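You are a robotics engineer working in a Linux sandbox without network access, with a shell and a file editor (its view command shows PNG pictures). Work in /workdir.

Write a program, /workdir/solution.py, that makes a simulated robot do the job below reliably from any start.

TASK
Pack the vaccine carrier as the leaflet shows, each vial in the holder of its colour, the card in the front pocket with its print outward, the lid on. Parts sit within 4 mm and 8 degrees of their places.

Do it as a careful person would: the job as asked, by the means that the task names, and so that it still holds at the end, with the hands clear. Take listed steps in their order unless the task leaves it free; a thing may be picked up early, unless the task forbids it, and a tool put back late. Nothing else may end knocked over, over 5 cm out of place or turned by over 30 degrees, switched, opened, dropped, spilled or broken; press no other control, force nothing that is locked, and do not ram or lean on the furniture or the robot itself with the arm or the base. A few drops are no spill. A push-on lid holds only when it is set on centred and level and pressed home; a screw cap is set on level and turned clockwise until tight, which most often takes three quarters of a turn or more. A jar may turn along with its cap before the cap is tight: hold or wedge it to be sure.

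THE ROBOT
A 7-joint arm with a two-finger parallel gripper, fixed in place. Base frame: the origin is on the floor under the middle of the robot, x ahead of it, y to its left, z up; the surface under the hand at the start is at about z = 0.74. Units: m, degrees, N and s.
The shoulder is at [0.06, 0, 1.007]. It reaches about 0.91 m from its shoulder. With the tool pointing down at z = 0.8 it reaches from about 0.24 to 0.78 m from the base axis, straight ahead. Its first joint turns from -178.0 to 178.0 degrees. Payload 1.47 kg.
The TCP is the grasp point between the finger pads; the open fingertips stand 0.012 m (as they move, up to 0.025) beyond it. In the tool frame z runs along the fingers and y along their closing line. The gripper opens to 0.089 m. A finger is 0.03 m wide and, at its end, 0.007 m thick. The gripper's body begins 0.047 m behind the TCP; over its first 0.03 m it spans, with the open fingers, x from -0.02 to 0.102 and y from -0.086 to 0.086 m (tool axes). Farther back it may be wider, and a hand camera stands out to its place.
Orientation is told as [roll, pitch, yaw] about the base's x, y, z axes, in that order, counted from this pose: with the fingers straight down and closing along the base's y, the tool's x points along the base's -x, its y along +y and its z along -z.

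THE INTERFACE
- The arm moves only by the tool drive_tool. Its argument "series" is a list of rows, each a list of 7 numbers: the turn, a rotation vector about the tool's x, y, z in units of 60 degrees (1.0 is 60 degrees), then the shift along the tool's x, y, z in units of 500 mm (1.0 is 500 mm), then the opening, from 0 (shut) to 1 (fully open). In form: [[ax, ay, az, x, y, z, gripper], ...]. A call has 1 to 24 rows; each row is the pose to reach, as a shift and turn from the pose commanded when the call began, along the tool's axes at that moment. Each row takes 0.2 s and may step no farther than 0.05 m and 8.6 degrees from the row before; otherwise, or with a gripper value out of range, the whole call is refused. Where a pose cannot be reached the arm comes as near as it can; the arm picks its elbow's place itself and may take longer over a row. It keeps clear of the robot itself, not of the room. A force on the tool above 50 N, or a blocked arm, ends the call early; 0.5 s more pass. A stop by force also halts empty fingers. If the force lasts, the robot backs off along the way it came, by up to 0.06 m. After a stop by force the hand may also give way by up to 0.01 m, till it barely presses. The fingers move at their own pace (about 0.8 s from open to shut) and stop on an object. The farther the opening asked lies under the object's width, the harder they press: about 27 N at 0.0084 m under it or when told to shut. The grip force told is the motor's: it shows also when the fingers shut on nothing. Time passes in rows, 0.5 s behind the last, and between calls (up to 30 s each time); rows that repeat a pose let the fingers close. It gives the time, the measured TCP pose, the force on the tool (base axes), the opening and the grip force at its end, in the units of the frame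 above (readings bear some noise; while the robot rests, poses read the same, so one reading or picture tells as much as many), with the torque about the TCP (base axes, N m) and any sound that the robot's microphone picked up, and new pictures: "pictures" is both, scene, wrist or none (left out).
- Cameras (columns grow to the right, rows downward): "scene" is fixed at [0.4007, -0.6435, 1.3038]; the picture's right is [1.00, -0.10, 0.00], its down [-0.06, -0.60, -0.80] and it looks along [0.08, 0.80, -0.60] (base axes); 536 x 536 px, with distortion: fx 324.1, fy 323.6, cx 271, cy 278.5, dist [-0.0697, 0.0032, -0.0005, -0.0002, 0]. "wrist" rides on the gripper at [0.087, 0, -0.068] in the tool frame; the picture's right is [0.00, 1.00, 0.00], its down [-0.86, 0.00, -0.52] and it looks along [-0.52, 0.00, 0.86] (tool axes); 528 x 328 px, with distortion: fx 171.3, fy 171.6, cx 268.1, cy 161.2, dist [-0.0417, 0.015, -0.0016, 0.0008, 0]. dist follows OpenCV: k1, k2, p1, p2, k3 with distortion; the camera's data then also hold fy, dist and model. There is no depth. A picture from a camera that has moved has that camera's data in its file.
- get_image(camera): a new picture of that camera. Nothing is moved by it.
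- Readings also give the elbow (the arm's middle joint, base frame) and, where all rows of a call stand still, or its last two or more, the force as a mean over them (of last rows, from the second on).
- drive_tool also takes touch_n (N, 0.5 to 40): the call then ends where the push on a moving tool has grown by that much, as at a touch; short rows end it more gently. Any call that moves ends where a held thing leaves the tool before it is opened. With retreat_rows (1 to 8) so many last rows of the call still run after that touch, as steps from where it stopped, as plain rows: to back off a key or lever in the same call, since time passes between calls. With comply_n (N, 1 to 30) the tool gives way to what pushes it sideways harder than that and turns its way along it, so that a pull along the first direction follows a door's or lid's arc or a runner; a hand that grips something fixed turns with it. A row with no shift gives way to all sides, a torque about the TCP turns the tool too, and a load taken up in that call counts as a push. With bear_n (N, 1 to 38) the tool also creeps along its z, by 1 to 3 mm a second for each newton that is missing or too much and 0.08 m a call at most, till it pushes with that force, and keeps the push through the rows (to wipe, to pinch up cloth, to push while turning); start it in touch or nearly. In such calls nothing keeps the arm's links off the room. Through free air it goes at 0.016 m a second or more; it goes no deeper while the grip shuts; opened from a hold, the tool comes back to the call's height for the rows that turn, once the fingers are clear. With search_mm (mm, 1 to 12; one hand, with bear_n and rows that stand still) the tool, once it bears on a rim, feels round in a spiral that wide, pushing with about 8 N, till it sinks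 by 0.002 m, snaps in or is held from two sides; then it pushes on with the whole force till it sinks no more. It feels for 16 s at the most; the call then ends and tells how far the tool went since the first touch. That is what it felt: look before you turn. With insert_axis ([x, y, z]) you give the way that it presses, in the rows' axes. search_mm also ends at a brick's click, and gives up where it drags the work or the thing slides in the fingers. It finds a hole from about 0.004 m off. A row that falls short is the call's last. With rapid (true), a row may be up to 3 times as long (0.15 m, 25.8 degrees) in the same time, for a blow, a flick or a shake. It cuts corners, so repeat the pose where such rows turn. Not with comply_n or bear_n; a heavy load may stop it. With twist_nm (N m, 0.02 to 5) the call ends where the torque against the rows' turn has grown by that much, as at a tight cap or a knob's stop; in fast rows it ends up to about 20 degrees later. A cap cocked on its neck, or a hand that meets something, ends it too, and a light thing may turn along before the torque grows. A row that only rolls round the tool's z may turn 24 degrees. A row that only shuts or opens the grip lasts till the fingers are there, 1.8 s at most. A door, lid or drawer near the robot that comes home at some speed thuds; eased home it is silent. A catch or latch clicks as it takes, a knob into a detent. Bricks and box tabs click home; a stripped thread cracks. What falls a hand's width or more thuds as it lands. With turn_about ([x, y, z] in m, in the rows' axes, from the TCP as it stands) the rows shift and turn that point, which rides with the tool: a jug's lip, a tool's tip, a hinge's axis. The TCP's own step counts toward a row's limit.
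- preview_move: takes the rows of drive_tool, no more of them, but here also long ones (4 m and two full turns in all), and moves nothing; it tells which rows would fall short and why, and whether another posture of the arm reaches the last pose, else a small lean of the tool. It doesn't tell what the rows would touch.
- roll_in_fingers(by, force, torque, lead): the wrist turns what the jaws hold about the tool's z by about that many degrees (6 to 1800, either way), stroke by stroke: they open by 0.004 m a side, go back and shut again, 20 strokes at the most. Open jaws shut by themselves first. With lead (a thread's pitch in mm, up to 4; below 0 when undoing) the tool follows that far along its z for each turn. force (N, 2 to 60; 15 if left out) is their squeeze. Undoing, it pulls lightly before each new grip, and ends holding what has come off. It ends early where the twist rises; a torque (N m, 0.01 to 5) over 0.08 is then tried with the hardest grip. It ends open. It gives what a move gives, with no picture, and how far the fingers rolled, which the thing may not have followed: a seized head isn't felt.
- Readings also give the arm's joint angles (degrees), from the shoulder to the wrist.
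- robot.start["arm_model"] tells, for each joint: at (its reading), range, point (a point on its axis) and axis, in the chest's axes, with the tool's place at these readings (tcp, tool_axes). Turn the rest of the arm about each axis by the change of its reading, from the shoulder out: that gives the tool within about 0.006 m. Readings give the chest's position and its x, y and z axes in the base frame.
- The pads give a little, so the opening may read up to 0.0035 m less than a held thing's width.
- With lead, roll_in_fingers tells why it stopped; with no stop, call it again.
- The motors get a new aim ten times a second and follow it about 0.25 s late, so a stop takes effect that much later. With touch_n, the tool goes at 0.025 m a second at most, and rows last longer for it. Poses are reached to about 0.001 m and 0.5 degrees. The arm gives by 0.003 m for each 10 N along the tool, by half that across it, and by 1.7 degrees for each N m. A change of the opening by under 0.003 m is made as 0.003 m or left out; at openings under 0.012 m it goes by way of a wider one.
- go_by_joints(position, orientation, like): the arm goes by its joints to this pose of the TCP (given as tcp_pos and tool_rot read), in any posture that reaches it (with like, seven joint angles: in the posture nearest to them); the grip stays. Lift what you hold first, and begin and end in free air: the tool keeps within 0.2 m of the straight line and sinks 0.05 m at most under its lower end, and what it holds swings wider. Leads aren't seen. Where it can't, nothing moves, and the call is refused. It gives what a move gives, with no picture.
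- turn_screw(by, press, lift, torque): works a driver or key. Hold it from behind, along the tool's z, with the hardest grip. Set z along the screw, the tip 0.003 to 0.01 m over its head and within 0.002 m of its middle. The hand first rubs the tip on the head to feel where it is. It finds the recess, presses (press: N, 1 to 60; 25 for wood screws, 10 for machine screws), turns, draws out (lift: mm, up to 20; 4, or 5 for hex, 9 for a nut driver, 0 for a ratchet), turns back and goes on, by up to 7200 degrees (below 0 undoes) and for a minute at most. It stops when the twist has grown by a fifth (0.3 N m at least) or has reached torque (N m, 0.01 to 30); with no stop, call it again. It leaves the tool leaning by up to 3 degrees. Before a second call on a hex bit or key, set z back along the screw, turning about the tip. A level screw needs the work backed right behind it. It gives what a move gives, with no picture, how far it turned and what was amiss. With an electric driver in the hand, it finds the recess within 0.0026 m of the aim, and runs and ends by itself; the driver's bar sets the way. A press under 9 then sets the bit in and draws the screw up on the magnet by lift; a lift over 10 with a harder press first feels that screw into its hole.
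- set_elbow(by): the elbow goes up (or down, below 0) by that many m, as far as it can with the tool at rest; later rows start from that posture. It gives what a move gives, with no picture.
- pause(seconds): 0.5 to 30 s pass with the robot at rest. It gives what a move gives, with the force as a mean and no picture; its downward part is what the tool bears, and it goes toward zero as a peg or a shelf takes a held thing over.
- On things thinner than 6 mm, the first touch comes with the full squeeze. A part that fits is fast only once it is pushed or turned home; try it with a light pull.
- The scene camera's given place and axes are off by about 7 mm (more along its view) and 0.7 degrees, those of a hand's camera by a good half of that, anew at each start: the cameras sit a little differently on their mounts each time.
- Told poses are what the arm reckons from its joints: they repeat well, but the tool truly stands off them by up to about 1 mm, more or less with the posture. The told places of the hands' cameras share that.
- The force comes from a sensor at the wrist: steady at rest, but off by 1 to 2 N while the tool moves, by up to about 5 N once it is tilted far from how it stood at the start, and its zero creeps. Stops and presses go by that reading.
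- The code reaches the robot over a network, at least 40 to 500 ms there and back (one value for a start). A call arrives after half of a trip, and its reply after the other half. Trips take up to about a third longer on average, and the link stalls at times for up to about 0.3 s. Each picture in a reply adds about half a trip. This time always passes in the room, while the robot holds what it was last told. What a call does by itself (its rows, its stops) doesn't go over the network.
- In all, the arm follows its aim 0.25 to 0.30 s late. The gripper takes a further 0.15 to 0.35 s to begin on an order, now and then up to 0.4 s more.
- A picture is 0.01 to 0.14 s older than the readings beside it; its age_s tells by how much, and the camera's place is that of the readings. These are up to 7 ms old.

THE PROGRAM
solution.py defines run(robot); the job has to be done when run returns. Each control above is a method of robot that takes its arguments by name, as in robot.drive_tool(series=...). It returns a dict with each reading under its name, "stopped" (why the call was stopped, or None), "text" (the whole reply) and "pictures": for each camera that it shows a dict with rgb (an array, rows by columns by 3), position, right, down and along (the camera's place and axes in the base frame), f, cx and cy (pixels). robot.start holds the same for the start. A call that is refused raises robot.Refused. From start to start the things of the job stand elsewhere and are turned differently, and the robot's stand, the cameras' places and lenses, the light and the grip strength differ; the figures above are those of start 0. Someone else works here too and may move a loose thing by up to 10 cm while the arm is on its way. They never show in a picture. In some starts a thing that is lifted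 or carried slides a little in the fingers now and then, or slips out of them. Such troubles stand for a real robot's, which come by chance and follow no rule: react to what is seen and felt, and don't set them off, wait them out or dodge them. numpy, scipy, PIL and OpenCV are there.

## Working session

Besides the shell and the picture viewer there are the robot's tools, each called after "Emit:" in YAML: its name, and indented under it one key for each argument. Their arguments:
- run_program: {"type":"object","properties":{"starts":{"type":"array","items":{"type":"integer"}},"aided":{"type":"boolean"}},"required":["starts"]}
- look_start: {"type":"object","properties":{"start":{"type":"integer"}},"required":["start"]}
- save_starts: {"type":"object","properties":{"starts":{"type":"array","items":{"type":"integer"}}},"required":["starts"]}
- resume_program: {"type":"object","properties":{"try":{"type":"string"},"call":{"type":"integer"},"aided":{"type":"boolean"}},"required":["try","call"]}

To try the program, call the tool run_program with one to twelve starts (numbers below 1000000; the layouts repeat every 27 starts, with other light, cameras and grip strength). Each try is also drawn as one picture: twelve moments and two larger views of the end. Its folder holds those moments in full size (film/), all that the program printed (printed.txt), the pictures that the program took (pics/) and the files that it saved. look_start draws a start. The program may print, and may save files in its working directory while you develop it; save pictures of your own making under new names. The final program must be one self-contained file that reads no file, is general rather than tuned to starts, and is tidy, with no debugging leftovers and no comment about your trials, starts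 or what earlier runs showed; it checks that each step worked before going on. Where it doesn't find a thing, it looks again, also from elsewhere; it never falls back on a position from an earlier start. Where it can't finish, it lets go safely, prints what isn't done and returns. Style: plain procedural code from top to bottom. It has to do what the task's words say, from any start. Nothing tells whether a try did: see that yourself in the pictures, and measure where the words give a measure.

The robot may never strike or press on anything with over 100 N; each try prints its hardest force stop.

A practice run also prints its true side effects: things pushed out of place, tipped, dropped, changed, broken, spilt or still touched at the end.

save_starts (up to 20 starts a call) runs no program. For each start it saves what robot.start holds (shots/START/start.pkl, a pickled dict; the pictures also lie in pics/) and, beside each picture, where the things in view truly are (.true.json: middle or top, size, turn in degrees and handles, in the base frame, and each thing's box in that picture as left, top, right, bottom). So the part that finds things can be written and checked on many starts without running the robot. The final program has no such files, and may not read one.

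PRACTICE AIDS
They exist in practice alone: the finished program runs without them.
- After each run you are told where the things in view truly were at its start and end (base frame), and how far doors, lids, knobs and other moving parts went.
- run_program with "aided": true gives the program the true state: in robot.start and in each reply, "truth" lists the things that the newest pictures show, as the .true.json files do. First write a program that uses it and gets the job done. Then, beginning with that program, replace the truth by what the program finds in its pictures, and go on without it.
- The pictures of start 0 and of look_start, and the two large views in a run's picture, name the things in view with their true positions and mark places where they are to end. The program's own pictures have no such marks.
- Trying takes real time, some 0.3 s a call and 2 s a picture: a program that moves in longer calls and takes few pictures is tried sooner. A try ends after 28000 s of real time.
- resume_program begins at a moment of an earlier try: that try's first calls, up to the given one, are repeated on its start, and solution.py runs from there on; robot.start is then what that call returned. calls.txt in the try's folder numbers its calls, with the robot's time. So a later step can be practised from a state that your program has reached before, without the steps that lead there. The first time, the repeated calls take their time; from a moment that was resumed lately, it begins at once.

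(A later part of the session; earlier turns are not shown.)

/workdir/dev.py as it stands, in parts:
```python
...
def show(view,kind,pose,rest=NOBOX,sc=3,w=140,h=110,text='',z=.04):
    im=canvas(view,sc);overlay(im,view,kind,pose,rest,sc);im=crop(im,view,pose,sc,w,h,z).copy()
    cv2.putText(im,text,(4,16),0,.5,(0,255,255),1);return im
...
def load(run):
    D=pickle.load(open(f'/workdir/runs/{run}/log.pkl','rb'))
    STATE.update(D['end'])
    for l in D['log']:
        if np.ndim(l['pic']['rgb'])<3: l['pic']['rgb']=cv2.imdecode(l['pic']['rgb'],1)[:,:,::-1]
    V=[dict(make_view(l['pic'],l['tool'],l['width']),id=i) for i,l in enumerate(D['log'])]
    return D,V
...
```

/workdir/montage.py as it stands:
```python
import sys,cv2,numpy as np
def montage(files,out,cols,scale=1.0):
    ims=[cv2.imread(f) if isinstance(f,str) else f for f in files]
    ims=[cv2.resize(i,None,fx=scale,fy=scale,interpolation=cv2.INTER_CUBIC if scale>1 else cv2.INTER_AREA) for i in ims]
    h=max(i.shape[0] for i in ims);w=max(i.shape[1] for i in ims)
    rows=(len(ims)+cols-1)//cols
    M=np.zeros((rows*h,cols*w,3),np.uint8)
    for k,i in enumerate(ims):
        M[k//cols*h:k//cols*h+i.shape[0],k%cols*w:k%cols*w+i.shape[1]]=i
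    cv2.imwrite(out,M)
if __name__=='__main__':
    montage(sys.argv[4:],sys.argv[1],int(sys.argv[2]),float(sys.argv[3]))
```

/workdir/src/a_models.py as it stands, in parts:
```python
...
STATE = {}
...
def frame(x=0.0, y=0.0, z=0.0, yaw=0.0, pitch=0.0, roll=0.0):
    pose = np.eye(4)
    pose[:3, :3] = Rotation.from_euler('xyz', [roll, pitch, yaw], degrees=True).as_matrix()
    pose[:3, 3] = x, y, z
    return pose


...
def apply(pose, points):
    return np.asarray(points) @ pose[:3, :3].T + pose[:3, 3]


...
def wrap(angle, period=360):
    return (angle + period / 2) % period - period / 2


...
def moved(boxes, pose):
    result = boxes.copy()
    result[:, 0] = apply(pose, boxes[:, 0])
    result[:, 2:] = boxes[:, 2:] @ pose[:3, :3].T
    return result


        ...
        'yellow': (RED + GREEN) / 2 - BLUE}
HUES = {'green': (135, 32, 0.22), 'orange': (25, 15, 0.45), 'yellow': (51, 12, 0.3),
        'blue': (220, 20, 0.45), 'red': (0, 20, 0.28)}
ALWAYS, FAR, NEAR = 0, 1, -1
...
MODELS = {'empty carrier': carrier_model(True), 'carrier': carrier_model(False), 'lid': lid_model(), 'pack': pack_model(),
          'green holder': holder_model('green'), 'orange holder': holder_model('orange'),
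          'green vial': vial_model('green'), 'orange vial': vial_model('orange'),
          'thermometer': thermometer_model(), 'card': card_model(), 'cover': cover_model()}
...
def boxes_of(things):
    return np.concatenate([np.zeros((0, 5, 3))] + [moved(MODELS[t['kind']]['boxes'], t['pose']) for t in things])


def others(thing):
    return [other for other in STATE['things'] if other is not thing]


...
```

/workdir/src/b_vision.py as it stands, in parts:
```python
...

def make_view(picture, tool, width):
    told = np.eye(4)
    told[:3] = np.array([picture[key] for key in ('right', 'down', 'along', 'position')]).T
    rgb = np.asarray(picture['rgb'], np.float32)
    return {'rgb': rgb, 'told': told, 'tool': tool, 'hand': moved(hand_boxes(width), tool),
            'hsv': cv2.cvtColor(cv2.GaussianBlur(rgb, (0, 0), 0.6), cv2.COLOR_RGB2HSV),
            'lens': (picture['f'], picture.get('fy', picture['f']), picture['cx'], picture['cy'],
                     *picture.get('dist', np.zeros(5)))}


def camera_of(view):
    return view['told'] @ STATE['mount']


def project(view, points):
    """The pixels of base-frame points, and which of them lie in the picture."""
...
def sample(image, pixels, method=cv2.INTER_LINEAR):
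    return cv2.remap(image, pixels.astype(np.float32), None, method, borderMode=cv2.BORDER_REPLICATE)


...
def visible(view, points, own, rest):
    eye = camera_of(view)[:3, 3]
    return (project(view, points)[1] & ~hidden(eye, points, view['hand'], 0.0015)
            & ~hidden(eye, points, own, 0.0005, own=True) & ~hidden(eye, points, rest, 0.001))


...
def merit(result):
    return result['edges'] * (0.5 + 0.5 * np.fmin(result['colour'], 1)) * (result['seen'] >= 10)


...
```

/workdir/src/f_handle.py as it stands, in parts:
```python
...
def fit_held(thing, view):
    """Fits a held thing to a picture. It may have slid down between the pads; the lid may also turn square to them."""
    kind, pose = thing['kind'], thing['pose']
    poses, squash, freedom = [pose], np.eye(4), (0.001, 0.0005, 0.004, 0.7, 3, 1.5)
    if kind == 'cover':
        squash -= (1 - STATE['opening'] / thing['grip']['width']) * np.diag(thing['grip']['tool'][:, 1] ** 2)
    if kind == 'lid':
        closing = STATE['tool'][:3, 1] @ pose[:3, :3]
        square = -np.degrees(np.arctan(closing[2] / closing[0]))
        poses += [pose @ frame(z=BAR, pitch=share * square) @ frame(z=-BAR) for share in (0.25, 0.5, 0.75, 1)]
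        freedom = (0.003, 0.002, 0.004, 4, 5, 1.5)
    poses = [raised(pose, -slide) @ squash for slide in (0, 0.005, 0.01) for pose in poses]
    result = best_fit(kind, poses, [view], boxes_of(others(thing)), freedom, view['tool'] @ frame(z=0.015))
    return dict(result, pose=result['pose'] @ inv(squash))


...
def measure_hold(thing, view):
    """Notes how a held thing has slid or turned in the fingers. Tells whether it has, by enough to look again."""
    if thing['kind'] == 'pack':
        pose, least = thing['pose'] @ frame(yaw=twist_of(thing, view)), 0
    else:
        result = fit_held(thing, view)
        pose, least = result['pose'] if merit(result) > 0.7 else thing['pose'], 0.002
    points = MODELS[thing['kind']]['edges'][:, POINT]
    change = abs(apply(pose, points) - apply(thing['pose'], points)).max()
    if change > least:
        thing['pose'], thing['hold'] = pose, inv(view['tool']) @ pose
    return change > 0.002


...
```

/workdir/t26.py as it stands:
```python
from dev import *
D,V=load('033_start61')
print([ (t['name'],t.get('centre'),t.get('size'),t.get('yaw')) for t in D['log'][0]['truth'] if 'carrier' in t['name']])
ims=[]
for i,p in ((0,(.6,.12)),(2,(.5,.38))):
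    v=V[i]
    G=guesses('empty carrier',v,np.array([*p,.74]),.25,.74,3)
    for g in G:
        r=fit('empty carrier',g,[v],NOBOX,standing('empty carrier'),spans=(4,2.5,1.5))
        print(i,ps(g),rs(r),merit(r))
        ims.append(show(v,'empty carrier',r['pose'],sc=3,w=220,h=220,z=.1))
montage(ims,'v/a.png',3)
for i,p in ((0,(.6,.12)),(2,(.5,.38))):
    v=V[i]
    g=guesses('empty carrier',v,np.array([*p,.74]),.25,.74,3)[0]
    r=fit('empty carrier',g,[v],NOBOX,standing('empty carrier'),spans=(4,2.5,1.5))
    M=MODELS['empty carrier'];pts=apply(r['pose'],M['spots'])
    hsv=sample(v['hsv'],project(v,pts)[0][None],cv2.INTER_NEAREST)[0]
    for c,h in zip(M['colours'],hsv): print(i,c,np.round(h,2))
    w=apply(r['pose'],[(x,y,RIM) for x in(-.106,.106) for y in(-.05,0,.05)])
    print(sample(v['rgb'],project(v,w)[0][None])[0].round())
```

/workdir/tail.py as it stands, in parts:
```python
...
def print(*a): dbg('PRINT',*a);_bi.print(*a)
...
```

View /workdir/v/a.png

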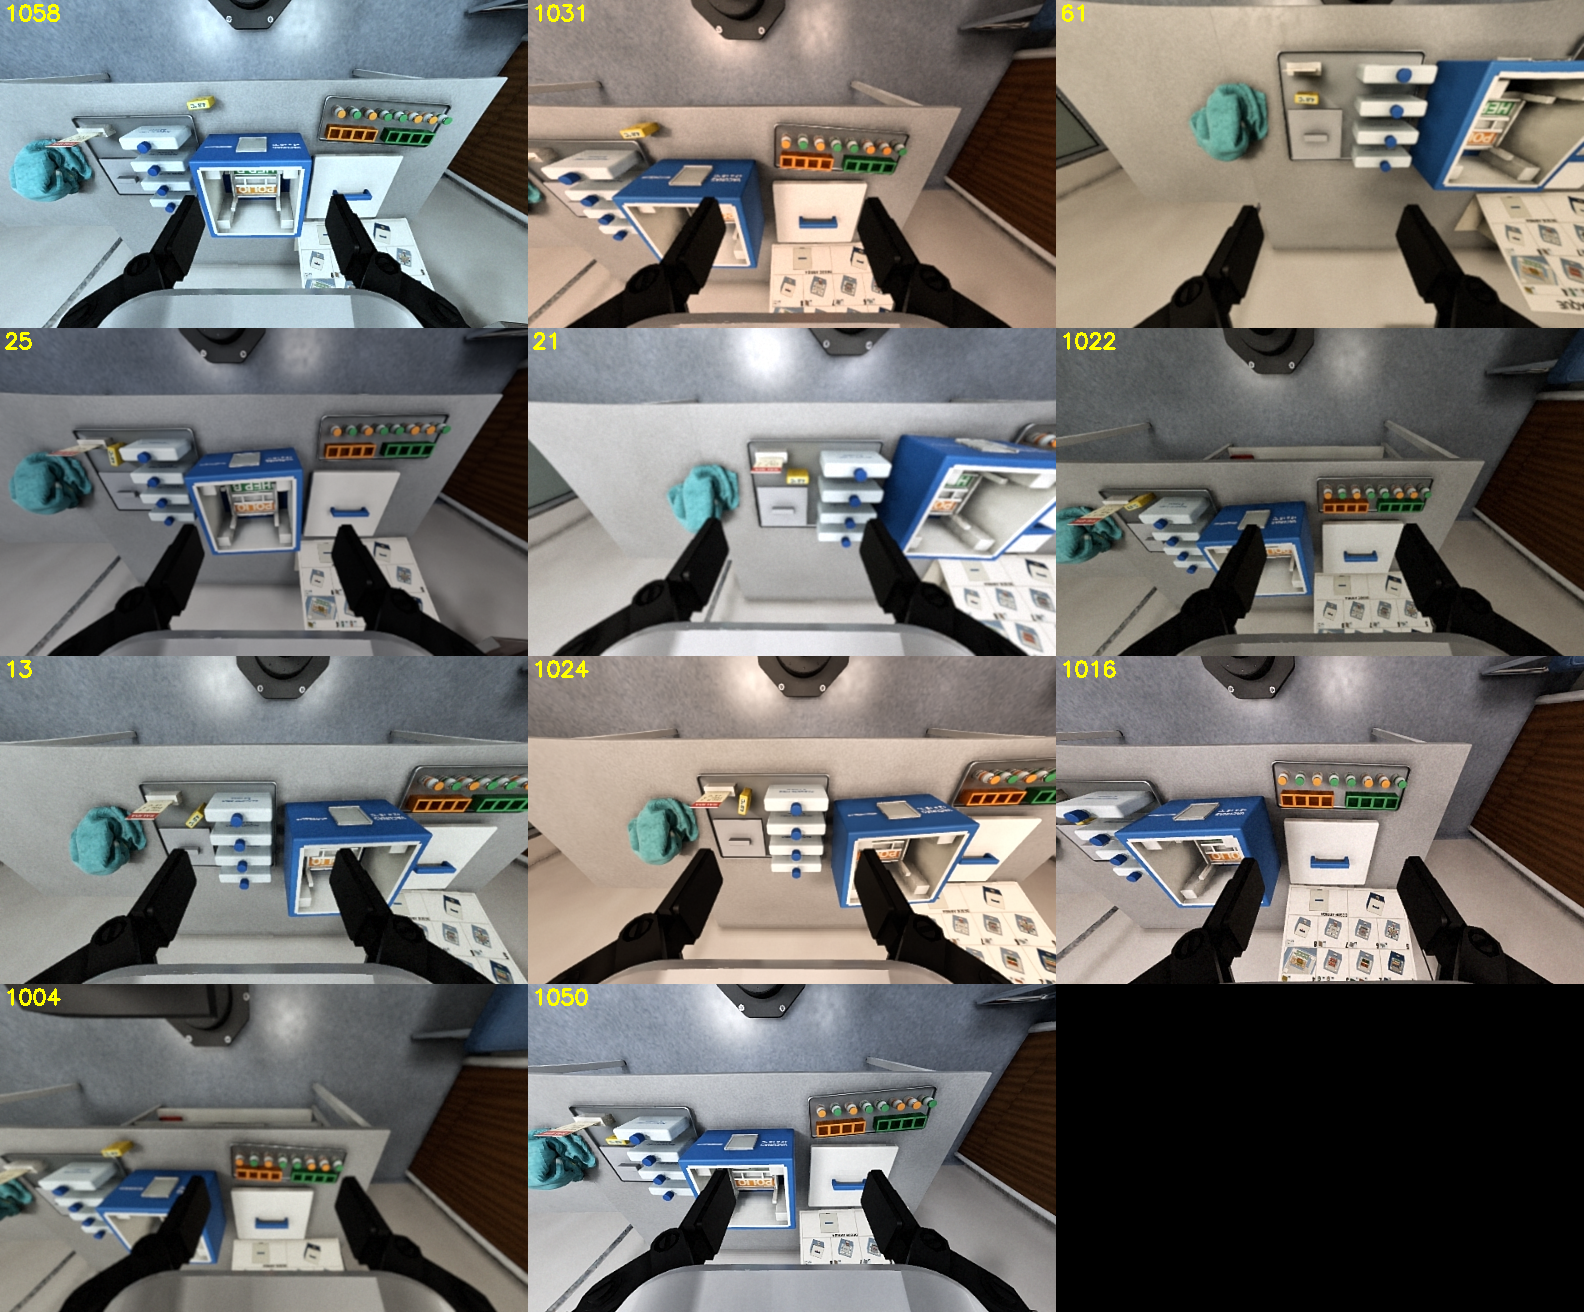

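```bash
cd /workdir && cat > t28.py <<'E'
from dev import *
import os,collections
def white(rgb):
    p=cv2.GaussianBlur(rgb,(0,0),1.5).reshape(-1,3);mx,mn=p.max(1),p.min(1)
    p=p[(mn>.65*mx)&(mx<250)];l=p.sum(1)
    w=np.mean(p[l>=np.percentile(l,70)],0);return w
H=collections.defaultdict(list)
for run in sorted(glob.glob('runs/033_*')+glob.glob('runs/028_*')):
    run=os.path.basename(run);D,V=load(run)
    W=np.array([white(v['rgb']) for v in V]);c=W[:,[0,2]]/W[:,1:2]
    print(run,'first',c[0].round(2),'med',np.median(c,0).round(2),'min',c.min(0).round(2),'max',c.max(0).round(2),'lvl',np.percentile(W[:,1],[0,50,100]).round())
    for i,(l,v) in enumerate(zip(D['log'],V)):
        if i%2: continue
        st=l['state'] if i>6 else D['log'][min(7,len(V)-1)]['state']
        STATE.update(st)
        g=cv2.GaussianBlur(v['rgb'],(0,0),.6)
        hs=[cv2.cvtColor(g*np.float32(w[1]/w),cv2.COLOR_RGB2HSV) for w in(np.ones(3),W[0],W[i])]
        for t in STATE['things']:
            kind='empty carrier' if t['kind']=='carrier' and i<10 else t['kind']
            M=MODELS[kind];pts=apply(t['pose'],M['spots'])
            if norm(pts[0]-camera_of(v)[:3,3])>.5: continue
            if kind=='card' and apply(inv(t['pose']),camera_of(v)[:3,3])[0]>-.03: continue
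            sh=visible(v,pts,moved(M['boxes'],t['pose']),boxes_of(others(t)))
            px=project(v,pts)[0][None];s=np.array([sample(h,px,cv2.INTER_NEAREST)[0] for h in hs])
            for col in set(M['colours']):
                k=sh&(np.array(M['colours'])==col)
                if k.sum()>=2:
                    x=s[:,k].copy()
                    if col=='red': x[...,0]=wrap(x[...,0])
                    H[kind,col].append(np.median(x,1))
np.set_printoptions(suppress=True,linewidth=200)
for k in sorted(H):
    A=np.array(H[k]);print(k,len(A))
    for j,n in enumerate(['raw','first','each']): print('    ',n,'h',np.percentile(A[:,j,0],[1,5,50,95,99]).round(),'s',np.percentile(A[:,j,1],[1,5,50,95,99]).round(2),'v',np.percentile(A[:,j,2],[1,5,50]).round())
E
time python t28.py
```

```text
028_start134 first [1.02 0.97] med [1.02 0.97] min [1.01 0.95] max [1.04 0.98] lvl [154. 180. 214.]
028_start30 first [1.07 0.95] med [1.08 0.94] min [1.06 0.93] max [1.1  0.97] lvl [153. 185. 220.]
028_start31 first [0.98 1.01] med [0.98 1.01] min [0.96 0.99] max [0.99 1.03] lvl [164. 193. 231.]
028_start32 first [0.98 1.01] med [0.98 1.  ] min [0.95 0.98] max [1.   1.03] lvl [160. 192. 233.]
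028_start33 first [1.   0.96] med [1.   0.96] min [0.98 0.94] max [1.02 0.98] lvl [163. 187. 224.]
028_start35 first [1.01 0.98] med [1.02 0.98] min [1.   0.96] max [1.03 1.  ] lvl [143. 173. 221.]
028_start39 first [0.99 0.98] med [1.   0.98] min [0.98 0.96] max [1.01 1.  ] lvl [159. 193. 232.]
028_start41 first [0.99 1.03] med [1.   1.01] min [0.98 0.99] max [1.02 1.04] lvl [187. 206. 230.]
028_start44 first [1.02 0.95] med [1.03 0.95] min [1.01 0.93] max [1.04 0.97] lvl [143. 179. 216.]
033_start54 first [1.05 0.94] med [1.06 0.94] min [1.04 0.92] max [1.07 0.96] lvl [150. 173. 209.]
033_start55 first [1.01 0.99] med [1.02 0.99] min [1.   0.97] max [1.03 1.01] lvl [148. 170. 199.]
033_start56 first [1.   0.98] med [1.01 0.98] min [0.99 0.95] max [1.02 1.  ] lvl [154. 188. 224.]
033_start61 first [1.06 0.89] med [1.06 0.89] min [1.06 0.89] max [1.07 0.89] lvl [163. 175. 193.]
033_start63 first [1. 1.] med [1.   0.99] min [0.98 0.96] max [1.02 1.02] lvl [151. 175. 223.]
033_start64 first [1.01 1.01] med [1.02 1.01] min [1.   0.99] max [1.03 1.03] lvl [157. 184. 221.]
033_start65 first [0.98 0.97] med [0.98 0.96] min [0.96 0.94] max [0.99 0.98] lvl [157. 199. 242.]
033_start67 first [0.98 0.98] med [0.99 0.98] min [0.96 0.97] max [1. 1.] lvl [152. 193. 233.]
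033_start69 first [0.98 0.99] med [0.98 0.98] min [0.96 0.97] max [1. 1.] lvl [171. 200. 231.]
033_start70 first [1.   0.99] med [1.01 0.99] min [0.99 0.97] max [1.02 1.  ] lvl [147. 173. 202.]
033_start72 first [0.97 1.02] med [0.97 1.01] min [0.95 0.99] max [1.   1.04] lvl [163. 189. 234.]
033_start73 first [1.01 0.97] med [1.01 0.97] min [1.   0.96] max [1.03 0.99] lvl [183. 203. 231.]
('card', 'plain') 31
     raw h [38. 39. 46. 53. 55.] s [0.11 0.12 0.18 0.27 0.27] v [154. 164. 184.]
     first h [43. 43. 45. 47. 48.] s [0.12 0.13 0.16 0.2  0.21] v [152. 163. 185.]
     each h [44. 44. 46. 49. 50.] s [0.13 0.13 0.17 0.2  0.2 ] v [151. 162. 185.]
('card', 'red') 31
     raw h [ 4.  6.  9. 12. 13.] s [0.33 0.36 0.51 0.7  0.71] v [118. 124. 143.]
     first h [ 6.  6.  8. 10. 11.] s [0.33 0.36 0.5  0.67 0.69] v [114. 120. 143.]
     each h [ 5.  6.  8. 11. 11.] s [0.33 0.36 0.5  0.67 0.68] v [114. 120. 142.]
('carrier', 'blue') 609
     raw h [211. 212. 215. 216. 217.] s [0.5  0.54 0.64 0.71 0.74] v [120. 131. 159.]
     first h [213. 214. 215. 217. 217.] s [0.5  0.55 0.65 0.71 0.73] v [125. 135. 162.]
     each h [213. 214. 215. 217. 217.] s [0.5  0.55 0.65 0.72 0.74] v [124. 135. 163.]
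('cover', 'plain') 216
     raw h [ 18.  25. 202. 270. 330.] s [0.   0.01 0.04 0.1  0.11] v [120. 130. 168.]
     first h [205. 212. 227. 265. 298.] s [0.01 0.01 0.03 0.06 0.07] v [120. 130. 168.]
     each h [ 35. 171. 231. 293. 341.] s [0.01 0.01 0.02 0.06 0.08] v [120. 130. 167.]
('empty carrier', 'blue') 78
     raw h [211. 212. 214. 216. 216.] s [0.47 0.56 0.64 0.68 0.69] v [142. 150. 174.]
     first h [213. 213. 215. 216. 217.] s [0.48 0.57 0.65 0.68 0.69] v [145. 154. 178.]
     each h [213. 213. 215. 216. 217.] s [0.48 0.57 0.65 0.69 0.69] v [145. 154. 178.]
('empty carrier', 'green') 62
     raw h [113. 119. 130. 138. 140.] s [0.27 0.3  0.51 0.63 0.64] v [46. 50. 66.]
     first h [118. 122. 131. 136. 137.] s [0.27 0.29 0.51 0.63 0.65] v [46. 50. 66.]
     each h [119. 122. 131. 136. 138.] s [0.27 0.29 0.51 0.63 0.65] v [46. 50. 66.]
('empty carrier', 'orange') 60
     raw h [22. 23. 24. 27. 28.] s [0.5  0.53 0.74 0.86 0.87] v [ 99. 106. 136.]
     first h [22. 22. 24. 26. 27.] s [0.51 0.52 0.73 0.85 0.86] v [ 98. 103. 133.]
     each h [22. 22. 24. 26. 27.] s [0.51 0.52 0.73 0.85 0.86] v [ 98. 103. 133.]
('green holder', 'green') 414
     raw h [106. 116. 131. 141. 142.] s [0.25 0.29 0.42 0.54 0.58] v [ 37.  46. 119.]
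     first h [110. 120. 134. 138. 139.] s [0.25 0.3  0.41 0.54 0.58] v [ 37.  46. 119.]
     each h [110. 119. 135. 140. 142.] s [0.25 0.3  0.42 0.54 0.58] v [ 37.  46. 119.]
('green vial', 'green') 1276
     raw h [114. 122. 133. 141. 144.] s [0.22 0.29 0.45 0.62 0.73] v [ 16.  47. 145.]
     first h [127. 130. 135. 138. 140.] s [0.2  0.29 0.45 0.62 0.73] v [ 16.  47. 145.]
     each h [127. 131. 135. 140. 143.] s [0.2  0.3  0.45 0.62 0.73] v [ 16.  47. 145.]
('lid', 'blue') 303
     raw h [212. 213. 215. 217. 218.] s [0.63 0.66 0.72 0.76 0.78] v [ 79. 104. 148.]
     first h [214. 214. 215. 217. 217.] s [0.65 0.67 0.72 0.76 0.78] v [ 82. 104. 150.]
     each h [214. 214. 215. 217. 218.] s [0.65 0.68 0.72 0.77 0.79] v [ 82. 106. 151.]
('lid', 'plain') 447
     raw h [ 11.  21.  42. 157. 192.] s [0.01 0.01 0.04 0.12 0.14] v [158. 176. 214.]
     first h [ 13.  20.  35. 255. 342.] s [0.   0.01 0.03 0.05 0.06] v [156. 174. 215.]
     each h [ 16.  25.  49. 240. 309.] s [0.   0.01 0.02 0.04 0.05] v [156. 174. 213.]
('orange holder', 'orange') 436
     raw h [22. 22. 25. 33. 34.] s [0.52 0.58 0.72 0.82 0.84] v [ 86. 114. 168.]
     first h [22. 23. 25. 32. 33.] s [0.52 0.58 0.72 0.81 0.84] v [ 86. 115. 168.]
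     each h [22. 23. 25. 32. 33.] s [0.52 0.58 0.71 0.81 0.84] v [ 86. 115. 166.]
('orange vial', 'orange') 1331
     raw h [16. 22. 30. 35. 37.] s [0.43 0.53 0.73 0.83 0.93] v [ 29.  73. 213.]
     first h [17. 22. 30. 35. 37.] s [0.43 0.53 0.72 0.82 0.92] v [ 30.  74. 213.]
     each h [17. 22. 30. 35. 37.] s [0.41 0.52 0.72 0.81 0.92] v [ 29.  73. 212.]
('pack', 'blue') 1098
     raw h [216. 216. 219. 221. 224.] s [0.31 0.43 0.66 0.78 0.86] v [ 35.  75. 152.]
     first h [217. 218. 219. 221. 223.] s [0.34 0.44 0.67 0.78 0.87] v [ 37.  79. 155.]
     each h [217. 217. 219. 221. 223.] s [0.34 0.44 0.67 0.78 0.86] v [ 37.  78. 154.]
('pack', 'plain') 1036
     raw h [ 20.  39. 184. 209. 218.] s [0.   0.01 0.05 0.1  0.14] v [ 82. 115. 220.]
     first h [ 47. 141. 201. 214. 222.] s [0.02 0.03 0.05 0.1  0.11] v [ 83. 116. 223.]
     each h [ 48. 144. 201. 215. 223.] s [0.01 0.02 0.05 0.1  0.12] v [ 83. 116. 222.]
('thermometer', 'plain') 170
     raw h [ 44.  53.  77. 107. 112.] s [0.06 0.07 0.13 0.2  0.23] v [ 49.  89. 168.]
     first h [65. 70. 81. 91. 94.] s [0.06 0.06 0.11 0.17 0.21] v [ 49.  89. 168.]
     each h [ 63.  69.  79.  95. 104.] s [0.05 0.06 0.11 0.17 0.21] v [ 49.  89. 168.]
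('thermometer', 'yellow') 184
     raw h [38. 43. 50. 54. 58.] s [0.22 0.39 0.57 0.8  0.91] v [ 27.  70. 209.]
     first h [38. 44. 50. 52. 53.] s [0.23 0.39 0.55 0.8  0.91] v [ 27.  69. 207.]
     each h [38. 44. 50. 52. 54.] s [0.23 0.39 0.56 0.8  0.91] v [ 27.  69. 207.]
real	0m51.289s
user	0m50.947s
sys	0m1.935s
```

```bash
cd /workdir && cat exp6.py exp7.py exp8.py; ls -d runs/029* runs/030* runs/031* runs/032*; for f in runs/031*/printed.txt runs/032*/printed.txt; do echo $f; cut -c1-260 $f | head -24; done
```

```text
def experiment(robot):
    global FOAM_CARRIED
    begin(robot);persist(find_carrier);persist(survey)
    kind,place=leaflet_steps()[-3];pl=dict(place,base=STATE['carrier'])
    d0=robot.drive_tool
    class R:
        def __getattr__(s,n): return getattr(robot,n)
        def drive_tool(s,**k):
            r=d0(**k)
            if r['stopped'] and 'left' in r['stopped']: dbg('LEFT',r['width'],r['gripper_force'],r['tcp_pos'])
            return r
    STATE['robot']=R()
    for k in range(10):
        FOAM_CARRIED=(.82,.935)[k%2]
        try:
            free_hand();dbg('TRY',FOAM_CARRIED);t=next_part(kind,pl);pick(t)
            travel(over(t,pl,RIM+.014));travel(overhead(t['origin']@inv(t['hold'])));measure_hold(t,look());put_back(t)
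        except RuntimeError as e: print('failed',FOAM_CARRIED,e)
    FOAM_CARRIED=.82
    print(persist(pack,kind,place))


def experiment(robot):
    begin(robot);persist(find_carrier);persist(survey)
    kind,place=leaflet_steps()[-3];pl=dict(place,base=STATE['carrier'])
    t=next_part(kind,pl);home=t['pose']
    for k in range(10):
        try:
            free_hand();dbg('TRY')
            pick(t)
            if k%2: travel(overhead(home@inv(t['hold'])))
            put(t,pl)
            ok=seated(t,pl);dbg('RESULT',ok)
            if not ok: break
        except RuntimeError as e: print('failed',e);break


def experiment(robot):
    begin(robot);persist(find_carrier);persist(survey)
    kind,place=leaflet_steps()[-3];pl=dict(place,base=STATE['carrier'])
    t=next_part(kind,pl);out=[]
    def step(tag,poses):
        drive(poses);r=STATE['reply'];out.append('%s%s %.1f/%.1f'%(tag,'!' if r['stopped'] else '',r['width']*1000,r['gripper_force']));return bool(r['stopped'])
    for k in range(16):
        w,f=((.06,.87),(.018,.85))[k%2]
        try:
            free_hand();out.clear()
            h=180 if abs(wrap(yaw_of(t['pose'])))<90 else 0
            g=grasp(w,(0,0,.0187),h+(90 if w<.03 else 0),10 if w>.03 else 5)
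            if w<.03 and abs(coordinates(t['pose']@g['tool'])[3]-outward(top_of(t)))>110: g=grasp(w,(0,0,.0187),h-90,5)
            set_opening(w+.014);travel(raised(t['pose']@g['tool'],.035));v=look()
            if not refit(t,[v],.008): dbg('LOST');break
            t['pose'][2,3]=STATE['table']+.004
            tool=t['pose']@g['tool'];glide(tool,.004)
            STATE['opening']=w*f
            step('c',[tool]*3)
            for tag,z in ('r',0),('t',.003):
                calm=0
                for i in range(10):
                    calm=0 if step(tag,[raised(tool,z)]*8) else calm+1
                    if calm==2: break
            step('L',[raised(tool,.003+.004*i) for i in range(1,4)]+[raised(tool,.015)]*10)
            step('M',[raised(tool,.015+z) for z in (.005,.015,.025,.03,.03,.025,.015,.005,0,0,0)])
            step('D',[raised(tool,z) for z in (.01,.005,.002,.001,.001)])
            dbg('RES',w,' '.join(out))
            set_opening(w+.014);rise()
        except RuntimeError as e: print('failed',w,f,e)
runs/029_start134
runs/029_start33
runs/030_start134
runs/030_start33
runs/031_start134
runs/031_start33
runs/032_start134
runs/032_start33
runs/031_start134/printed.txt
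END cpu 9 time 626.6 calls 288 pics 26
runs/031_start33/printed.txt
END cpu 9 time 668.9 calls 298 pics 26
runs/032_start134/printed.txt
True
Setback: no single grasp takes the pack from where it stood to its place.
True
Setback: no single grasp takes the pack from where it stood to its place.
True
Setback: no single grasp takes the pack from where it stood to its place.
True
True
True
Setback: the cover is not between the fingers as it should be.
True
Setback: no cover is to be seen.
Setback: no cover is to be seen.
Setback: no cover is to be seen.
Setback: no cover is to be seen.
Setback: no cover is to be seen.
Setback: no cover is to be seen.
Setback: no cover is to be seen.
False
Setback: no cover is to be seen.
Setback: no cover is to be seen.
Setback: no cover is to be seen.
Setback: no cover is to be seen.
Setback: no cover is to be seen.
runs/032_start33/printed.txt
True
Setback: no single grasp takes the pack from where it stood to its place.
True
Setback: the pack slipped out of the fingers.
Setback: no single grasp takes the pack from where it stood to its place.
True
Setback: no single grasp takes the pack from where it stood to its place.
True
True
Setback: the cover is not between the fingers as it should be.
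True
Setback: no cover is to be seen.
Setback: no cover is to be seen.
Setback: no cover is to be seen.
Setback: no cover is to be seen.
Setback: no cover is to be seen.
Setback: no cover is to be seen.
Setback: no cover is to be seen.
False
Setback: no cover is to be seen.
Setback: no cover is to be seen.
Setback: no cover is to be seen.
Setback: no cover is to be seen.
Setback: no cover is to be seen.
```

```bash
cd /workdir && grep -h "^RES" runs/031*/dbg.txt | cut -c1-250; grep -n "cover" runs/032_start134/dbg.txt | grep -v "search cover\|PLAN" | cut -c1-170 | sed -n 1,60p
```

```text
RES 0.06 c 54.7/8.2 r! 57.5/9.7 r! 54.5/6.9 r! 58.4/12.0 r 51.9/2.1 r 51.9/2.8 t 51.7/1.5 t 51.7/2.1 L 51.7/2.0 M 51.7/1.5 D 51.7/1.8
RES 0.018 c 16.0/4.2 r 15.3/2.3 r 15.3/2.3 t 15.3/1.8 t 15.3/2.3 L 15.3/2.3 M 15.3/2.0 D 15.3/2.0
RES 0.06 c 54.5/8.7 r 53.6/4.9 r 51.9/1.7 t 51.9/1.8 t 51.9/1.9 L 51.9/1.4 M 51.9/2.3 D 51.9/1.9
RES 0.018 c 16.4/4.9 r 15.5/2.1 r 15.3/2.1 t 15.3/2.2 t 15.3/1.9 L 15.3/2.3 M 15.3/1.9 D 15.3/2.1
RES 0.06 c 54.7/8.4 r 51.9/2.4 r 51.9/2.9 t 51.7/2.3 t 51.7/1.5 L 51.7/2.2 M 51.7/1.7 D 51.7/1.6
RES 0.018 c 16.8/6.0 r 15.5/2.5 r 15.5/1.9 t 15.5/1.4 t 15.5/2.0 L 15.5/2.0 M 15.5/1.5 D 15.5/1.9
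RES 0.06 c 52.4/3.8 r 52.4/3.5 r 51.9/2.9 t 51.7/1.7 t 51.7/1.4 L 51.7/2.4 M 51.7/1.5 D 51.7/1.7
RES 0.018 c 16.8/8.3 r! 24.4/1.4 r 17.2/3.5 r! 15.3/0.0 r 15.5/1.9 r 15.5/1.3 t 15.5/1.9 t 15.5/1.8 L 15.5/1.8 M 15.5/1.8 D 15.5/1.2
RES 0.06 c 49.1/19.4 r! 52.8/5.9 r! 57.5/10.7 r 51.7/1.6 r 51.7/2.2 t 51.7/2.7 t 51.7/1.6 L 51.7/1.9 M 51.7/1.8 D 51.7/1.2
RES 0.018 c 17.2/6.3 r 15.5/3.0 r 15.3/2.1 t 15.3/2.2 t 15.3/2.3 L 15.3/1.3 M 15.3/2.3 D 15.3/1.8
RES 0.06 c 48.4/17.5 r! 53.6/9.2 r! 59.2/1.8 r! 57.5/16.0 r! 56.0/11.4 r 51.7/1.8 r 51.7/2.4 t 51.7/1.6 t 51.7/1.7 L 51.7/2.3 M 51.7/1.7 D 51.7/1.7
RES 0.018 c 16.4/4.0 r 15.5/2.3 r 15.5/1.3 t 15.5/1.9 t 15.3/2.6 L 15.3/1.7 M 15.3/2.2 D 15.3/1.4
RES 0.06 c 53.2/4.8 r! 55.6/9.9 r! 61.2/1.0 r! 57.3/14.4 r! 54.7/7.9 r 51.7/2.2 r 51.7/2.3 t 51.7/1.8 t 51.7/2.0 L 51.7/2.4 M 51.7/2.3 D 51.7/1.7
RES 0.018 c 16.4/5.1 r 15.3/2.3 r 15.3/2.4 t 15.3/2.1 t 15.3/2.8 L 15.3/2.5 M 15.3/1.8 D 15.3/2.0
RES 0.06 c 54.7/7.7 r 51.7/2.6 r 51.7/2.3 t 51.7/2.0 t 51.7/1.8 L 51.7/2.0 M 51.7/2.0 D 51.7/1.5
RES 0.018 c 16.8/7.6 r! 23.9/0.2 r 17.2/4.8 r 16.0/2.2 t 16.0/1.7 t 16.0/1.6 L 16.0/1.5 M 16.0/1.0 D 16.0/1.3
RES 0.06 c 50.8/5.2 r! 58.3/10.3 r! 57.1/12.0 r! 52.8/7.0 r! 61.6/0.2 r 52.0/1.7 r 52.0/2.1 t 52.0/1.5 t 52.0/2.0 L 52.0/2.0 M 52.0/1.8 D 52.0/1.9
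RES 0.018 c 17.3/7.1 r 15.6/2.0 r 15.1/2.4 t 15.1/2.1 t 15.1/2.0 L 15.1/2.1 M 15.1/2.4 D 15.1/2.2
RES 0.06 c 51.6/2.5 r! 55.9/13.3 r! 60.4/0.9 r 48.4/17.2 r! 55.9/11.7 r! 52.8/7.4 r! 60.4/1.3 r! 58.3/9.9 r! 56.4/11.9 r! 53.2/4.2 r 52.4/1.2 t 52.4/1.5 t 52.4/1.6 L 52.4/1.7 M 52.4/1.7 D 52.4/2.1
RES 0.018 c 16.3/5.0 r 15.1/2.8 r 15.1/2.2 t 15.1/2.0 t 15.1/2.0 L 15.1/2.5 M 15.1/2.4 D 15.1/2.0
RES 0.06 c 54.0/6.9 r! 53.6/6.2 r! 56.4/7.3 r! 58.0/8.6 r! 53.6/9.6 r 52.0/2.7 r 52.0/2.1 t 52.0/2.0 t 52.0/2.1 L 52.0/1.6 M 52.0/1.9 D 52.0/1.8
RES 0.018 c 16.3/5.2 r 15.1/2.2 r 15.1/2.0 t 15.1/2.1 t 15.1/2.0 L 15.1/2.5 M 15.1/2.0 D 15.1/2.0
RES 0.06 c 54.4/7.7 r! 57.6/9.4 r! 58.0/11.8 r 51.6/1.8 r 52.4/4.6 t 51.6/2.3 t 51.6/2.2 L 51.6/2.2 M 51.6/1.8 D 51.6/2.0
RES 0.018 c 16.8/8.6 r! 24.8/0.2 r 16.1/2.1 r 15.6/1.7 t 15.6/1.3 t 15.6/1.9 L 15.6/2.0 M 15.6/1.9 D 15.6/2.1
RES 0.06 c! 58.3/7.6 r 51.6/2.4 r 51.6/2.4 t 51.6/2.2 t 51.6/2.1 L 51.6/1.9 M 51.6/2.3 D 51.6/1.5
RES 0.018 c 16.8/8.5 r! 19.2/1.4 r! 24.8/0.0 r 16.1/2.0 r 15.6/1.4 t 15.6/1.8 t 15.6/1.6 L 15.6/1.8 M 15.6/1.9 D 15.6/1.4
RES 0.06 c 51.6/2.9 r! 61.6/0.0 r 53.6/6.6 r! 57.1/12.0 r 50.8/2.3 r 50.8/2.0 t 50.8/2.7 t 50.8/2.0 L 50.8/2.0 M 50.8/1.6 D 50.8/1.8
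RES 0.018 c 16.8/7.7 r 16.1/1.8 r 15.6/2.0 t 15.6/1.6 t 15.6/1.5 L 15.6/1.5 M 15.6/1.8 D 15.6/2.2
RES 0.06 c 54.4/8.7 r! 61.6/0.1 r! 61.2/0.6 r 49.6/2.5 r 49.6/2.5 t 49.6/3.0 t 49.6/2.5 L 49.6/2.5 M 49.6/2.9 D 51.2/6.6
RES 0.018 c 16.8/6.6 r 15.1/3.1 r 15.1/2.5 t 15.1/2.2 t 15.1/2.0 L 15.1/2.7 M 15.1/1.9 D 15.1/2.6
RES 0.06 c 54.0/7.2 r! 55.9/21.2 r 51.6/2.2 r 51.6/2.4 t 51.6/1.9 t 51.6/1.8 L 51.6/2.3 M 51.6/2.1 D 51.6/2.5
RES 0.018 c 17.3/6.2 r 15.6/2.5 r 15.1/2.6 t 15.1/2.6 t 15.1/2.3 L 15.1/2.5 M 15.1/2.2 D 15.1/2.1
159:  fit refit cover [33] (0.7199 -0.2951 0.7439 y0.2 t0.0) e0.97 c1.00 n80 d [0.1, -0.3, 0.1] [0.0, 0.0, 0.1]
161:  fit pick cover [34] (0.7207 -0.2956 0.7455 y-0.1 t0.0) e0.80 c1.00 n70 d [0.7, -0.5, 1.6] [0.0, 0.0, -0.3]
162:  fit refit cover [33, 34] (0.7201 -0.2953 0.7447 y-0.2 t0.0) e0.81 c1.00 n150 d [0.1, -0.2, 0.8] [0.0, 0.0, -0.4]
170:PICKED cover 0.0524 1.4 [0.3, 0.2, 0.0]
174:  fit fit_held cover [35] (0.7253 0.0985 0.9002 y0.8 t0.7) e0.81 c1.00 n59 d [0.6, -0.4, -1.4] [-0.2, 0.7, 0.1]
180:  fit fit_held cover [36] (0.7239 0.0992 0.9014 y0.4 t0.3) e0.76 c1.00 n59 d [0.1, 0.0, -0.1] [-0.0, 0.1, 0.1]
189:LOWERED cover True (0, 0) depth 14.9 [0.2, 0.3, 0.1] (0.0004 0.0001 0.1149 y-0.2 t0.4)
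192:  fit seated cover [37] (0.7253 0.0997 0.8401 y0.4 t0.6) e0.99 c1.00 n70 d [0.6, 0.1, -0.2] [0.1, -0.6, -0.1]
193:SEATED cover True 
197:  fit refit cover [38] (0.7250 0.0998 0.8401 y0.3 t0.0) e1.00 c1.00 n80 d [0.3, 0.2, -0.1] [0.0, 0.0, -0.1]
199:  fit pick cover [39] (0.7258 0.1000 0.8410 y0.1 t0.0) e0.81 c1.00 n70 d [0.7, 0.2, 0.9] [0.0, 0.0, -0.3]
200:  fit refit cover [38, 39] (0.7251 0.0997 0.8404 y0.4 t0.0) e0.88 c1.00 n150 d [0.0, -0.0, 0.3] [0.0, 0.0, 0.0]
203:PICKED cover 0.0524 1.5 [0.2, 0.3, 0.0]
207:  fit fit_held cover [40] (0.7247 0.0988 0.9001 y0.4 t1.1) e0.92 c1.00 n59 d [0.2, -1.1, -1.3] [-0.9, 0.5, -0.1]
213:  fit fit_held cover [41] (0.7243 0.0996 0.9016 y1.0 t0.0) e0.95 c1.00 n59 d [0.1, -0.1, 0.2] [-0.1, 0.2, 0.1]
222:LOWERED cover True (0, 0) depth 14.4 [0.1, 0.3, 0.0] (-0.0004 0.0001 0.1144 y0.3 t0.1)
225:  fit seated cover [42] (0.7241 0.1000 0.8400 y0.3 t0.3) e0.96 c1.00 n70 d [-0.4, 0.3, -0.4] [0.1, -0.2, -0.2]
226:SEATED cover True 
230:  fit refit cover [43] (0.7245 0.1002 0.8399 y0.4 t0.0) e1.00 c1.00 n80 d [0.0, 0.6, -0.5] [0.0, 0.0, -0.1]
232:  fit pick cover [44] (0.7252 0.0998 0.8410 y0.4 t0.0) e0.83 c1.00 n70 d [0.7, -0.4, 1.1] [0.0, 0.0, -0.1]
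233:  fit refit cover [43, 44] (0.7246 0.1000 0.8405 y0.3 t0.0) e0.87 c1.00 n150 d [0.1, -0.2, 0.6] [0.0, 0.0, -0.2]
236:PRINT Setback: the cover is not between the fingers as it should be.
240:  fit seated cover [46] (0.7253 0.0982 0.8431 y-0.3 t3.2) e0.57 c0.67 n72 d [0.9, 0.6, 2.8] [0.6, -3.2, -0.8]
243:  fit seated cover [46, 47] (0.7249 0.0990 0.8417 y0.0 t2.1) e0.62 c0.75 n152 d [0.9, 1.2, 1.4] [0.6, -2.1, -0.5]
244:SEATED cover True 
247:  fit seated cover [48] (0.7240 0.0985 0.8439 y0.4 t1.3) e0.75 c0.67 n80 d [-0.1, 0.6, 3.6] [-0.9, 1.0, -0.1]
250:  fit seated cover [48, 49] (0.7241 0.0984 0.8439 y0.4 t1.1) e0.81 c0.67 n160 d [-0.1, 0.6, 3.6] [-0.7, 0.9, -0.1]
251:SEATED cover True 
253:PRINT Setback: no cover is to be seen.
254:PRINT Setback: no cover is to be seen.
255:PRINT Setback: no cover is to be seen.
256:PRINT Setback: no cover is to be seen.
257:PRINT Setback: no cover is to be seen.
258:PRINT Setback: no cover is to be seen.
259:PRINT Setback: no cover is to be seen.
261:PRINT Setback: no cover is to be seen.
262:PRINT Setback: no cover is to be seen.
263:PRINT Setback: no cover is to be seen.
264:PRINT Setback: no cover is to be seen.
265:PRINT Setback: no cover is to be seen.
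266:PRINT Setback: no cover is to be seen.
267:PRINT Setback: no cover is to be seen.
```

```bash
cd /workdir && python - <<'E'
import re
p='src/b_vision.py';s=open(p).read()
s=s.replace('''def make_view(picture, tool, width):''','''def balanced(rgb):
    """The picture without its colour cast, which is taken from its bright, nearly grey parts."""
    pixels = cv2.GaussianBlur(rgb, (0, 0), 1.5).reshape(-1, 3)
    low, high = pixels.min(1), pixels.max(1)
    white = 1 + ((low > 0.65 * high) * (high < 250) * (high / 255) ** 6) @ pixels
    return rgb * (white[1] / white)


def make_view(picture, tool, width):''')
s=s.replace("rgb = np.asarray(picture['rgb'], np.float32)","rgb = balanced(np.asarray(picture['rgb'], np.float32))")
open(p,'w').write(s)
p='src/a_models.py';s=open(p).read()
s=s.replace("""HUES = {'green': (135, 32, 0.22), 'orange': (25, 15, 0.45), 'yellow': (51, 12, 0.3),
        'blue': (220, 20, 0.45), 'red': (0, 20, 0.28)}""","""# Each colour's hue, the spread about it and the least saturation.
HUES = {'green': (128, 36, 0.2), 'orange': (26, 15, 0.4), 'yellow': (50, 13, 0.28),
        'blue': (218, 20, 0.38), 'red': (3, 20, 0.26)}""")
open(p,'w').write(s)
p='src/f_handle.py';s=open(p).read()
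s=s.replace("""        squash -= (1 - STATE['opening'] / thing['grip']['width']) * np.diag(thing['grip']['tool'][:, 1] ** 2)
""","""        squash -= (1 - STATE['opening'] / thing['grip']['width']) * np.diag(thing['grip']['tool'][:, 1] ** 2)
        poses += [pose @ frame(*(slide * thing['grip']['tool'][:2, 0])) for slide in (-0.007, 0.007)]
""")
s=s.replace("""        pose, least = result['pose'] if merit(result) > 0.7 else thing['pose'], 0.002
""","""        clear = merit(result) > (0.5 if thing['kind'] == 'cover' else 0.7)
        pose, least = result['pose'] if clear else thing['pose'], 0.002
""")
open(p,'w').write(s)
E
python t26.py | grep -v blue | head -22
cat > t29.py <<'E'
from dev import *
import os
for run in sorted(glob.glob('runs/033_*')+glob.glob('runs/028_*')+glob.glob('runs/030_*')):
    run=os.path.basename(run);D,V=load(run)
    for i,(l,v) in enumerate(zip(D['log'],V)):
        h=l['state']['held']
        if h and h['kind']=='cover':
            STATE.update(l['state']);r=fit_held(h,v);d=inv(h['pose'])@r['pose']
            print(run,i,'%.2f'%merit(r),np.round(d[:3,3]*1000,1).tolist(),np.round(Rotation.from_matrix(d[:3,:3]).as_rotvec(degrees=True),1).tolist(),v['rgb'].dtype)
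E
python t29.py
```

```text
[('vaccine carrier', [0.524, 0.196, 0.814], [0.25, 0.257, 0.148], -92.0), ('carrier thermometer', [0.472, -0.211, 0.769], [0.05, 0.018, 0.05], -93.0)]
0 (0.5220 0.1940 0.7400 y-0.9 t0.0) (0.5223 0.1917 0.7446 y-1.8 t0.0) e0.91 c1.00 n160 0.9125
0 (0.5220 0.1780 0.7400 y-3.3 t0.0) (0.5219 0.1781 0.7448 y-1.7 t0.0) e0.59 c0.25 n160 0.37109375
0 (0.5220 0.2260 0.7400 y-0.9 t0.0) (0.5233 0.2252 0.7448 y-1.7 t0.0) e0.44 c0.25 n160 0.2734375
2 (0.5260 0.1900 0.7400 y-0.9 t0.0) (0.5255 0.1905 0.7443 y-1.6 t0.0) e0.99 c1.00 n139 0.9928057553956835
2 (0.5260 0.1700 0.7400 y-0.9 t0.0) (0.5250 0.1714 0.7443 y-1.6 t0.0) e0.57 c0.25 n135 0.3564814814814815
2 (0.5260 0.2140 0.7400 y-0.9 t0.0) (0.5263 0.2149 0.7439 y-1.6 t0.0) e0.57 c0.25 n141 0.35904255319148937
0 green [115.42   0.35  66.76]
0 green [108.27   0.34  71.09]
0 green [115.3    0.33  88.78]
0 green [107.14   0.31  88.83]
0 orange [ 25.57   0.74 123.13]
0 orange [ 24.52   0.59 143.8 ]
0 orange [ 23.89   0.59 136.21]
0 orange [ 23.94   0.6  158.03]
[[239. 243. 250.]
 [236. 236. 240.]
 [230. 230. 234.]
 [236. 237. 241.]
 [223. 222. 226.]
 [216. 216. 214.]]
2 green [107.08   0.34  61.71]
028_start134 111 0.76 [1.4, -0.4, -0.3] [0.0, -0.0, -0.2] float32
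028_start30 84 0.76 [0.3, -0.2, 0.2] [-0.1, 0.5, -0.0] float32
028_start31 80 0.84 [0.5, -0.2, 0.1] [-0.2, 0.2, 0.2] float32
028_start32 81 0.70 [0.1, 0.3, -0.7] [0.2, 0.1, -0.2] float32
028_start33 90 0.83 [-0.2, 0.1, -2.7] [0.3, 5.6, -0.3] float32
028_start33 91 0.80 [0.4, 0.5, 0.2] [0.4, -0.1, -0.1] float32
028_start35 85 0.74 [-0.5, 0.6, -1.1] [0.2, 0.3, -0.2] float32
028_start39 85 0.86 [1.0, 0.2, -0.1] [-0.3, 0.3, 0.6] float32
028_start41 87 0.59 [-0.2, 1.0, 0.6] [0.4, 3.0, 0.1] float32
028_start44 83 0.81 [5.0, 0.0, -8.5] [0.2, 1.9, -0.3] float32
030_start134 12 0.87 [-0.3, -0.7, 1.2] [0.3, -0.1, 0.1] float32
030_start134 15 0.83 [-0.0, -0.9, 1.6] [-1.0, -0.6, -0.0] float32
030_start134 21 0.73 [2.1, -3.5, 9.3] [-3.8, 1.1, -0.2] float32
030_start134 24 0.87 [-0.3, -0.3, -1.8] [-0.2, 1.0, 0.3] float32
030_start33 12 0.89 [0.2, 0.7, 0.8] [-0.5, -0.1, -0.2] float32
030_start33 15 0.83 [-0.1, 1.6, 2.8] [1.6, -0.1, 0.5] float32
030_start33 18 0.62 [-0.5, 0.6, 1.7] [-1.4, 0.4, -1.2] float32
030_start33 21 0.85 [-0.4, -0.2, -1.1] [-0.1, 0.7, 0.6] float32
030_start33 24 0.82 [0.5, -0.4, -1.3] [0.1, 0.7, 0.0] float32
030_start33 32 0.70 [-1.1, 1.2, 1.5] [0.4, 1.5, -0.1] float32
030_start33 35 0.66 [2.7, 10.5, 8.7] [1.4, 0.9, -1.4] float32
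033_start54 81 0.67 [0.6, 0.0, -0.4] [-0.0, 0.3, 0.2] float32
033_start55 80 0.73 [0.2, -0.3, -0.8] [-0.4, 0.1, 0.2] float32
033_start56 80 0.73 [0.1, 0.6, -0.1] [0.1, 0.6, 0.1] float32
033_start63 80 0.92 [0.8, 0.0, -0.5] [0.0, 0.5, -0.0] float32
033_start64 82 0.71 [0.7, -0.3, 0.7] [-0.6, -0.1, 0.7] float32
033_start65 80 0.95 [0.2, 0.2, -0.7] [0.1, 0.5, -0.0] float32
033_start67 81 0.67 [0.2, -1.1, 1.2] [-0.5, 1.4, 0.0] float32
033_start69 81 0.73 [0.3, 0.3, -0.5] [0.1, -0.2, -0.5] float32
033_start70 80 0.75 [0.7, 0.0, -1.1] [-0.1, 0.6, -0.1] float32
033_start72 81 0.79 [1.2, 0.2, -0.7] [-0.2, 0.3, 0.3] float32
033_start73 80 0.76 [8.0, -0.2, 1.3] [-0.2, 0.3, -0.2] float32
033_start73 86 0.74 [-0.7, 0.1, -1.1] [-0.2, -0.2, -0.1] float32
```

```bash
cd /workdir && grep -A28 "PLAN cover" runs/028_start44/dbg.txt | cut -c1-170; cat > t30.py <<'E'
from dev import *
D,V=load('028_start44');i=83;l=D['log'][i];STATE.update(l['state']);h=STATE['held'];v=V[i]
sq=np.eye(4)-(1 - STATE['opening'] / h['grip']['width']) * np.diag(h['grip']['tool'][:, 1] ** 2)
r=fit_held(h,v)
montage([show(v,'cover',p@sq,sc=3,w=300,h=300,z=.01) for p in (h['pose'],r['pose'])],'v/a.png',2)
E
python t30.py
```

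```text
PLAN cover effort 0.2 [0.616, -0.295, 0.783, 179.943, 10.0, 0.0] [0.601, 0.097, 0.88, 182.264, 10.0, 0.0]
LOOK 81 pick/watch call 407 [0.567, -0.295, 0.912, 179.8, 9.9, -0.1] q [-23, 20, -10, 104, 11, 49, -39]
  fit refit cover [81] (0.6197 -0.2952 0.7433 y0.1 t0.0) e1.00 c1.00 n80 d [-0.1, 0.2, -0.1] [0.0, 0.0, 0.2]
LOOK 82 pick call 412 [0.616, -0.296, 0.817, 180.4, 10.2, 0.1] q [-23, 35, -7, 97, 14, 40, -39]
  fit pick cover [82] (0.6209 -0.2952 0.7462 y-0.1 t0.0) e0.79 c1.00 n70 d [1.2, -0.1, 2.9] [0.0, 0.0, -0.3]
  fit refit cover [81, 82] (0.6200 -0.2951 0.7447 y0.3 t0.0) e0.79 c1.00 n149 d [0.3, 0.1, 1.4] [0.0, 0.0, 0.2]
  drive 414 {'touch_n': 4} t 787.6 stop  err 0.0003 [0.6163, -0.2954, 0.7839] F [-0.2, -0.1, 0.0] w 0.0728 
  foam w 0.0528 gf 1.4
PICKED cover 0.0528 1.4 [-0.2, 0.0, -0.3]
  foam w 0.0528 gf 1.7
  foam w 0.0528 gf 2.0
LOOK 83 put/line_up call 419 [0.601, 0.097, 0.942, 182.5, 10.3, 0.2] q [6, 9, 4, 113, -3, 48, 10]
  TRUTH cover foam cover tool-frame diff [-2.2, -0.3, 10.1] tilt 1 w 0.0528
  fit fit_held cover [83] (0.6045 0.0977 0.9030 y2.3 t1.3) e0.51 c0.88 n63 d [0.1, 1.1, 1.2] [0.4, 1.5, -0.1]
  fit track_carrier carrier [83] (0.6045 0.0966 0.7405 y2.3 t0.0) e1.00 c0.88 n97 d [0.1, -0.5, -0.0] [0.0, 0.0, 0.1]
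  foam w 0.0528 gf 2.2
  foam w 0.0528 gf 1.9
  foam w 0.0528 gf 2.0
  drive 423 {'touch_n': 3.5} t 805.0 stop  err 0.0005 [0.6011, 0.0969, 0.9033] F [-0.1, -0.3, 0.0] w 0.0528 
  foam w 0.0528 gf 2.0
  drive 424 {'touch_n': 3.5} t 807.7 stop  err 0.0005 [0.6011, 0.0966, 0.8951] F [-0.1, -0.1, -0.2] w 0.0528 
  foam w 0.0528 gf 1.5
LOWERED cover True (0, 0) depth 14.6 [-0.1, -0.1, -0.2] (0.0001 0.0001 0.1146 y0.0 t0.2)
LOOK 84 seated call 428 [0.601, 0.096, 0.935, 182.4, 10.2, -0.1] q [6, 10, 4, 113, -3, 47, 10]
  fit track_carrier carrier [84] (0.6044 0.0965 0.7405 y2.3 t0.0) e1.00 c0.88 n98 d [-0.2, -0.1, -0.0] [0.0, 0.0, 0.0]
  fit seated cover [84] (0.6048 0.0966 0.8402 y2.3 t0.4) e1.00 c1.00 n70 d [0.4, 0.1, -0.3] [0.1, -0.4, -0.0]
SEATED cover True true-wanted [0.6, 0.5, 0.0] tilt 0
PLAN card effort 2.2 [0.465, -0.315, 0.866, 89.703, 0.0, 0.0] [0.474, 0.091, 0.916, 92.33, 0.0, -1.0]
LOOK 85 pick/watch call 430 [0.364, -0.285, 0.998, 89.7, 0.1, -0.1] q [-21, -12, -20, 124, -4, 67, 51]
```

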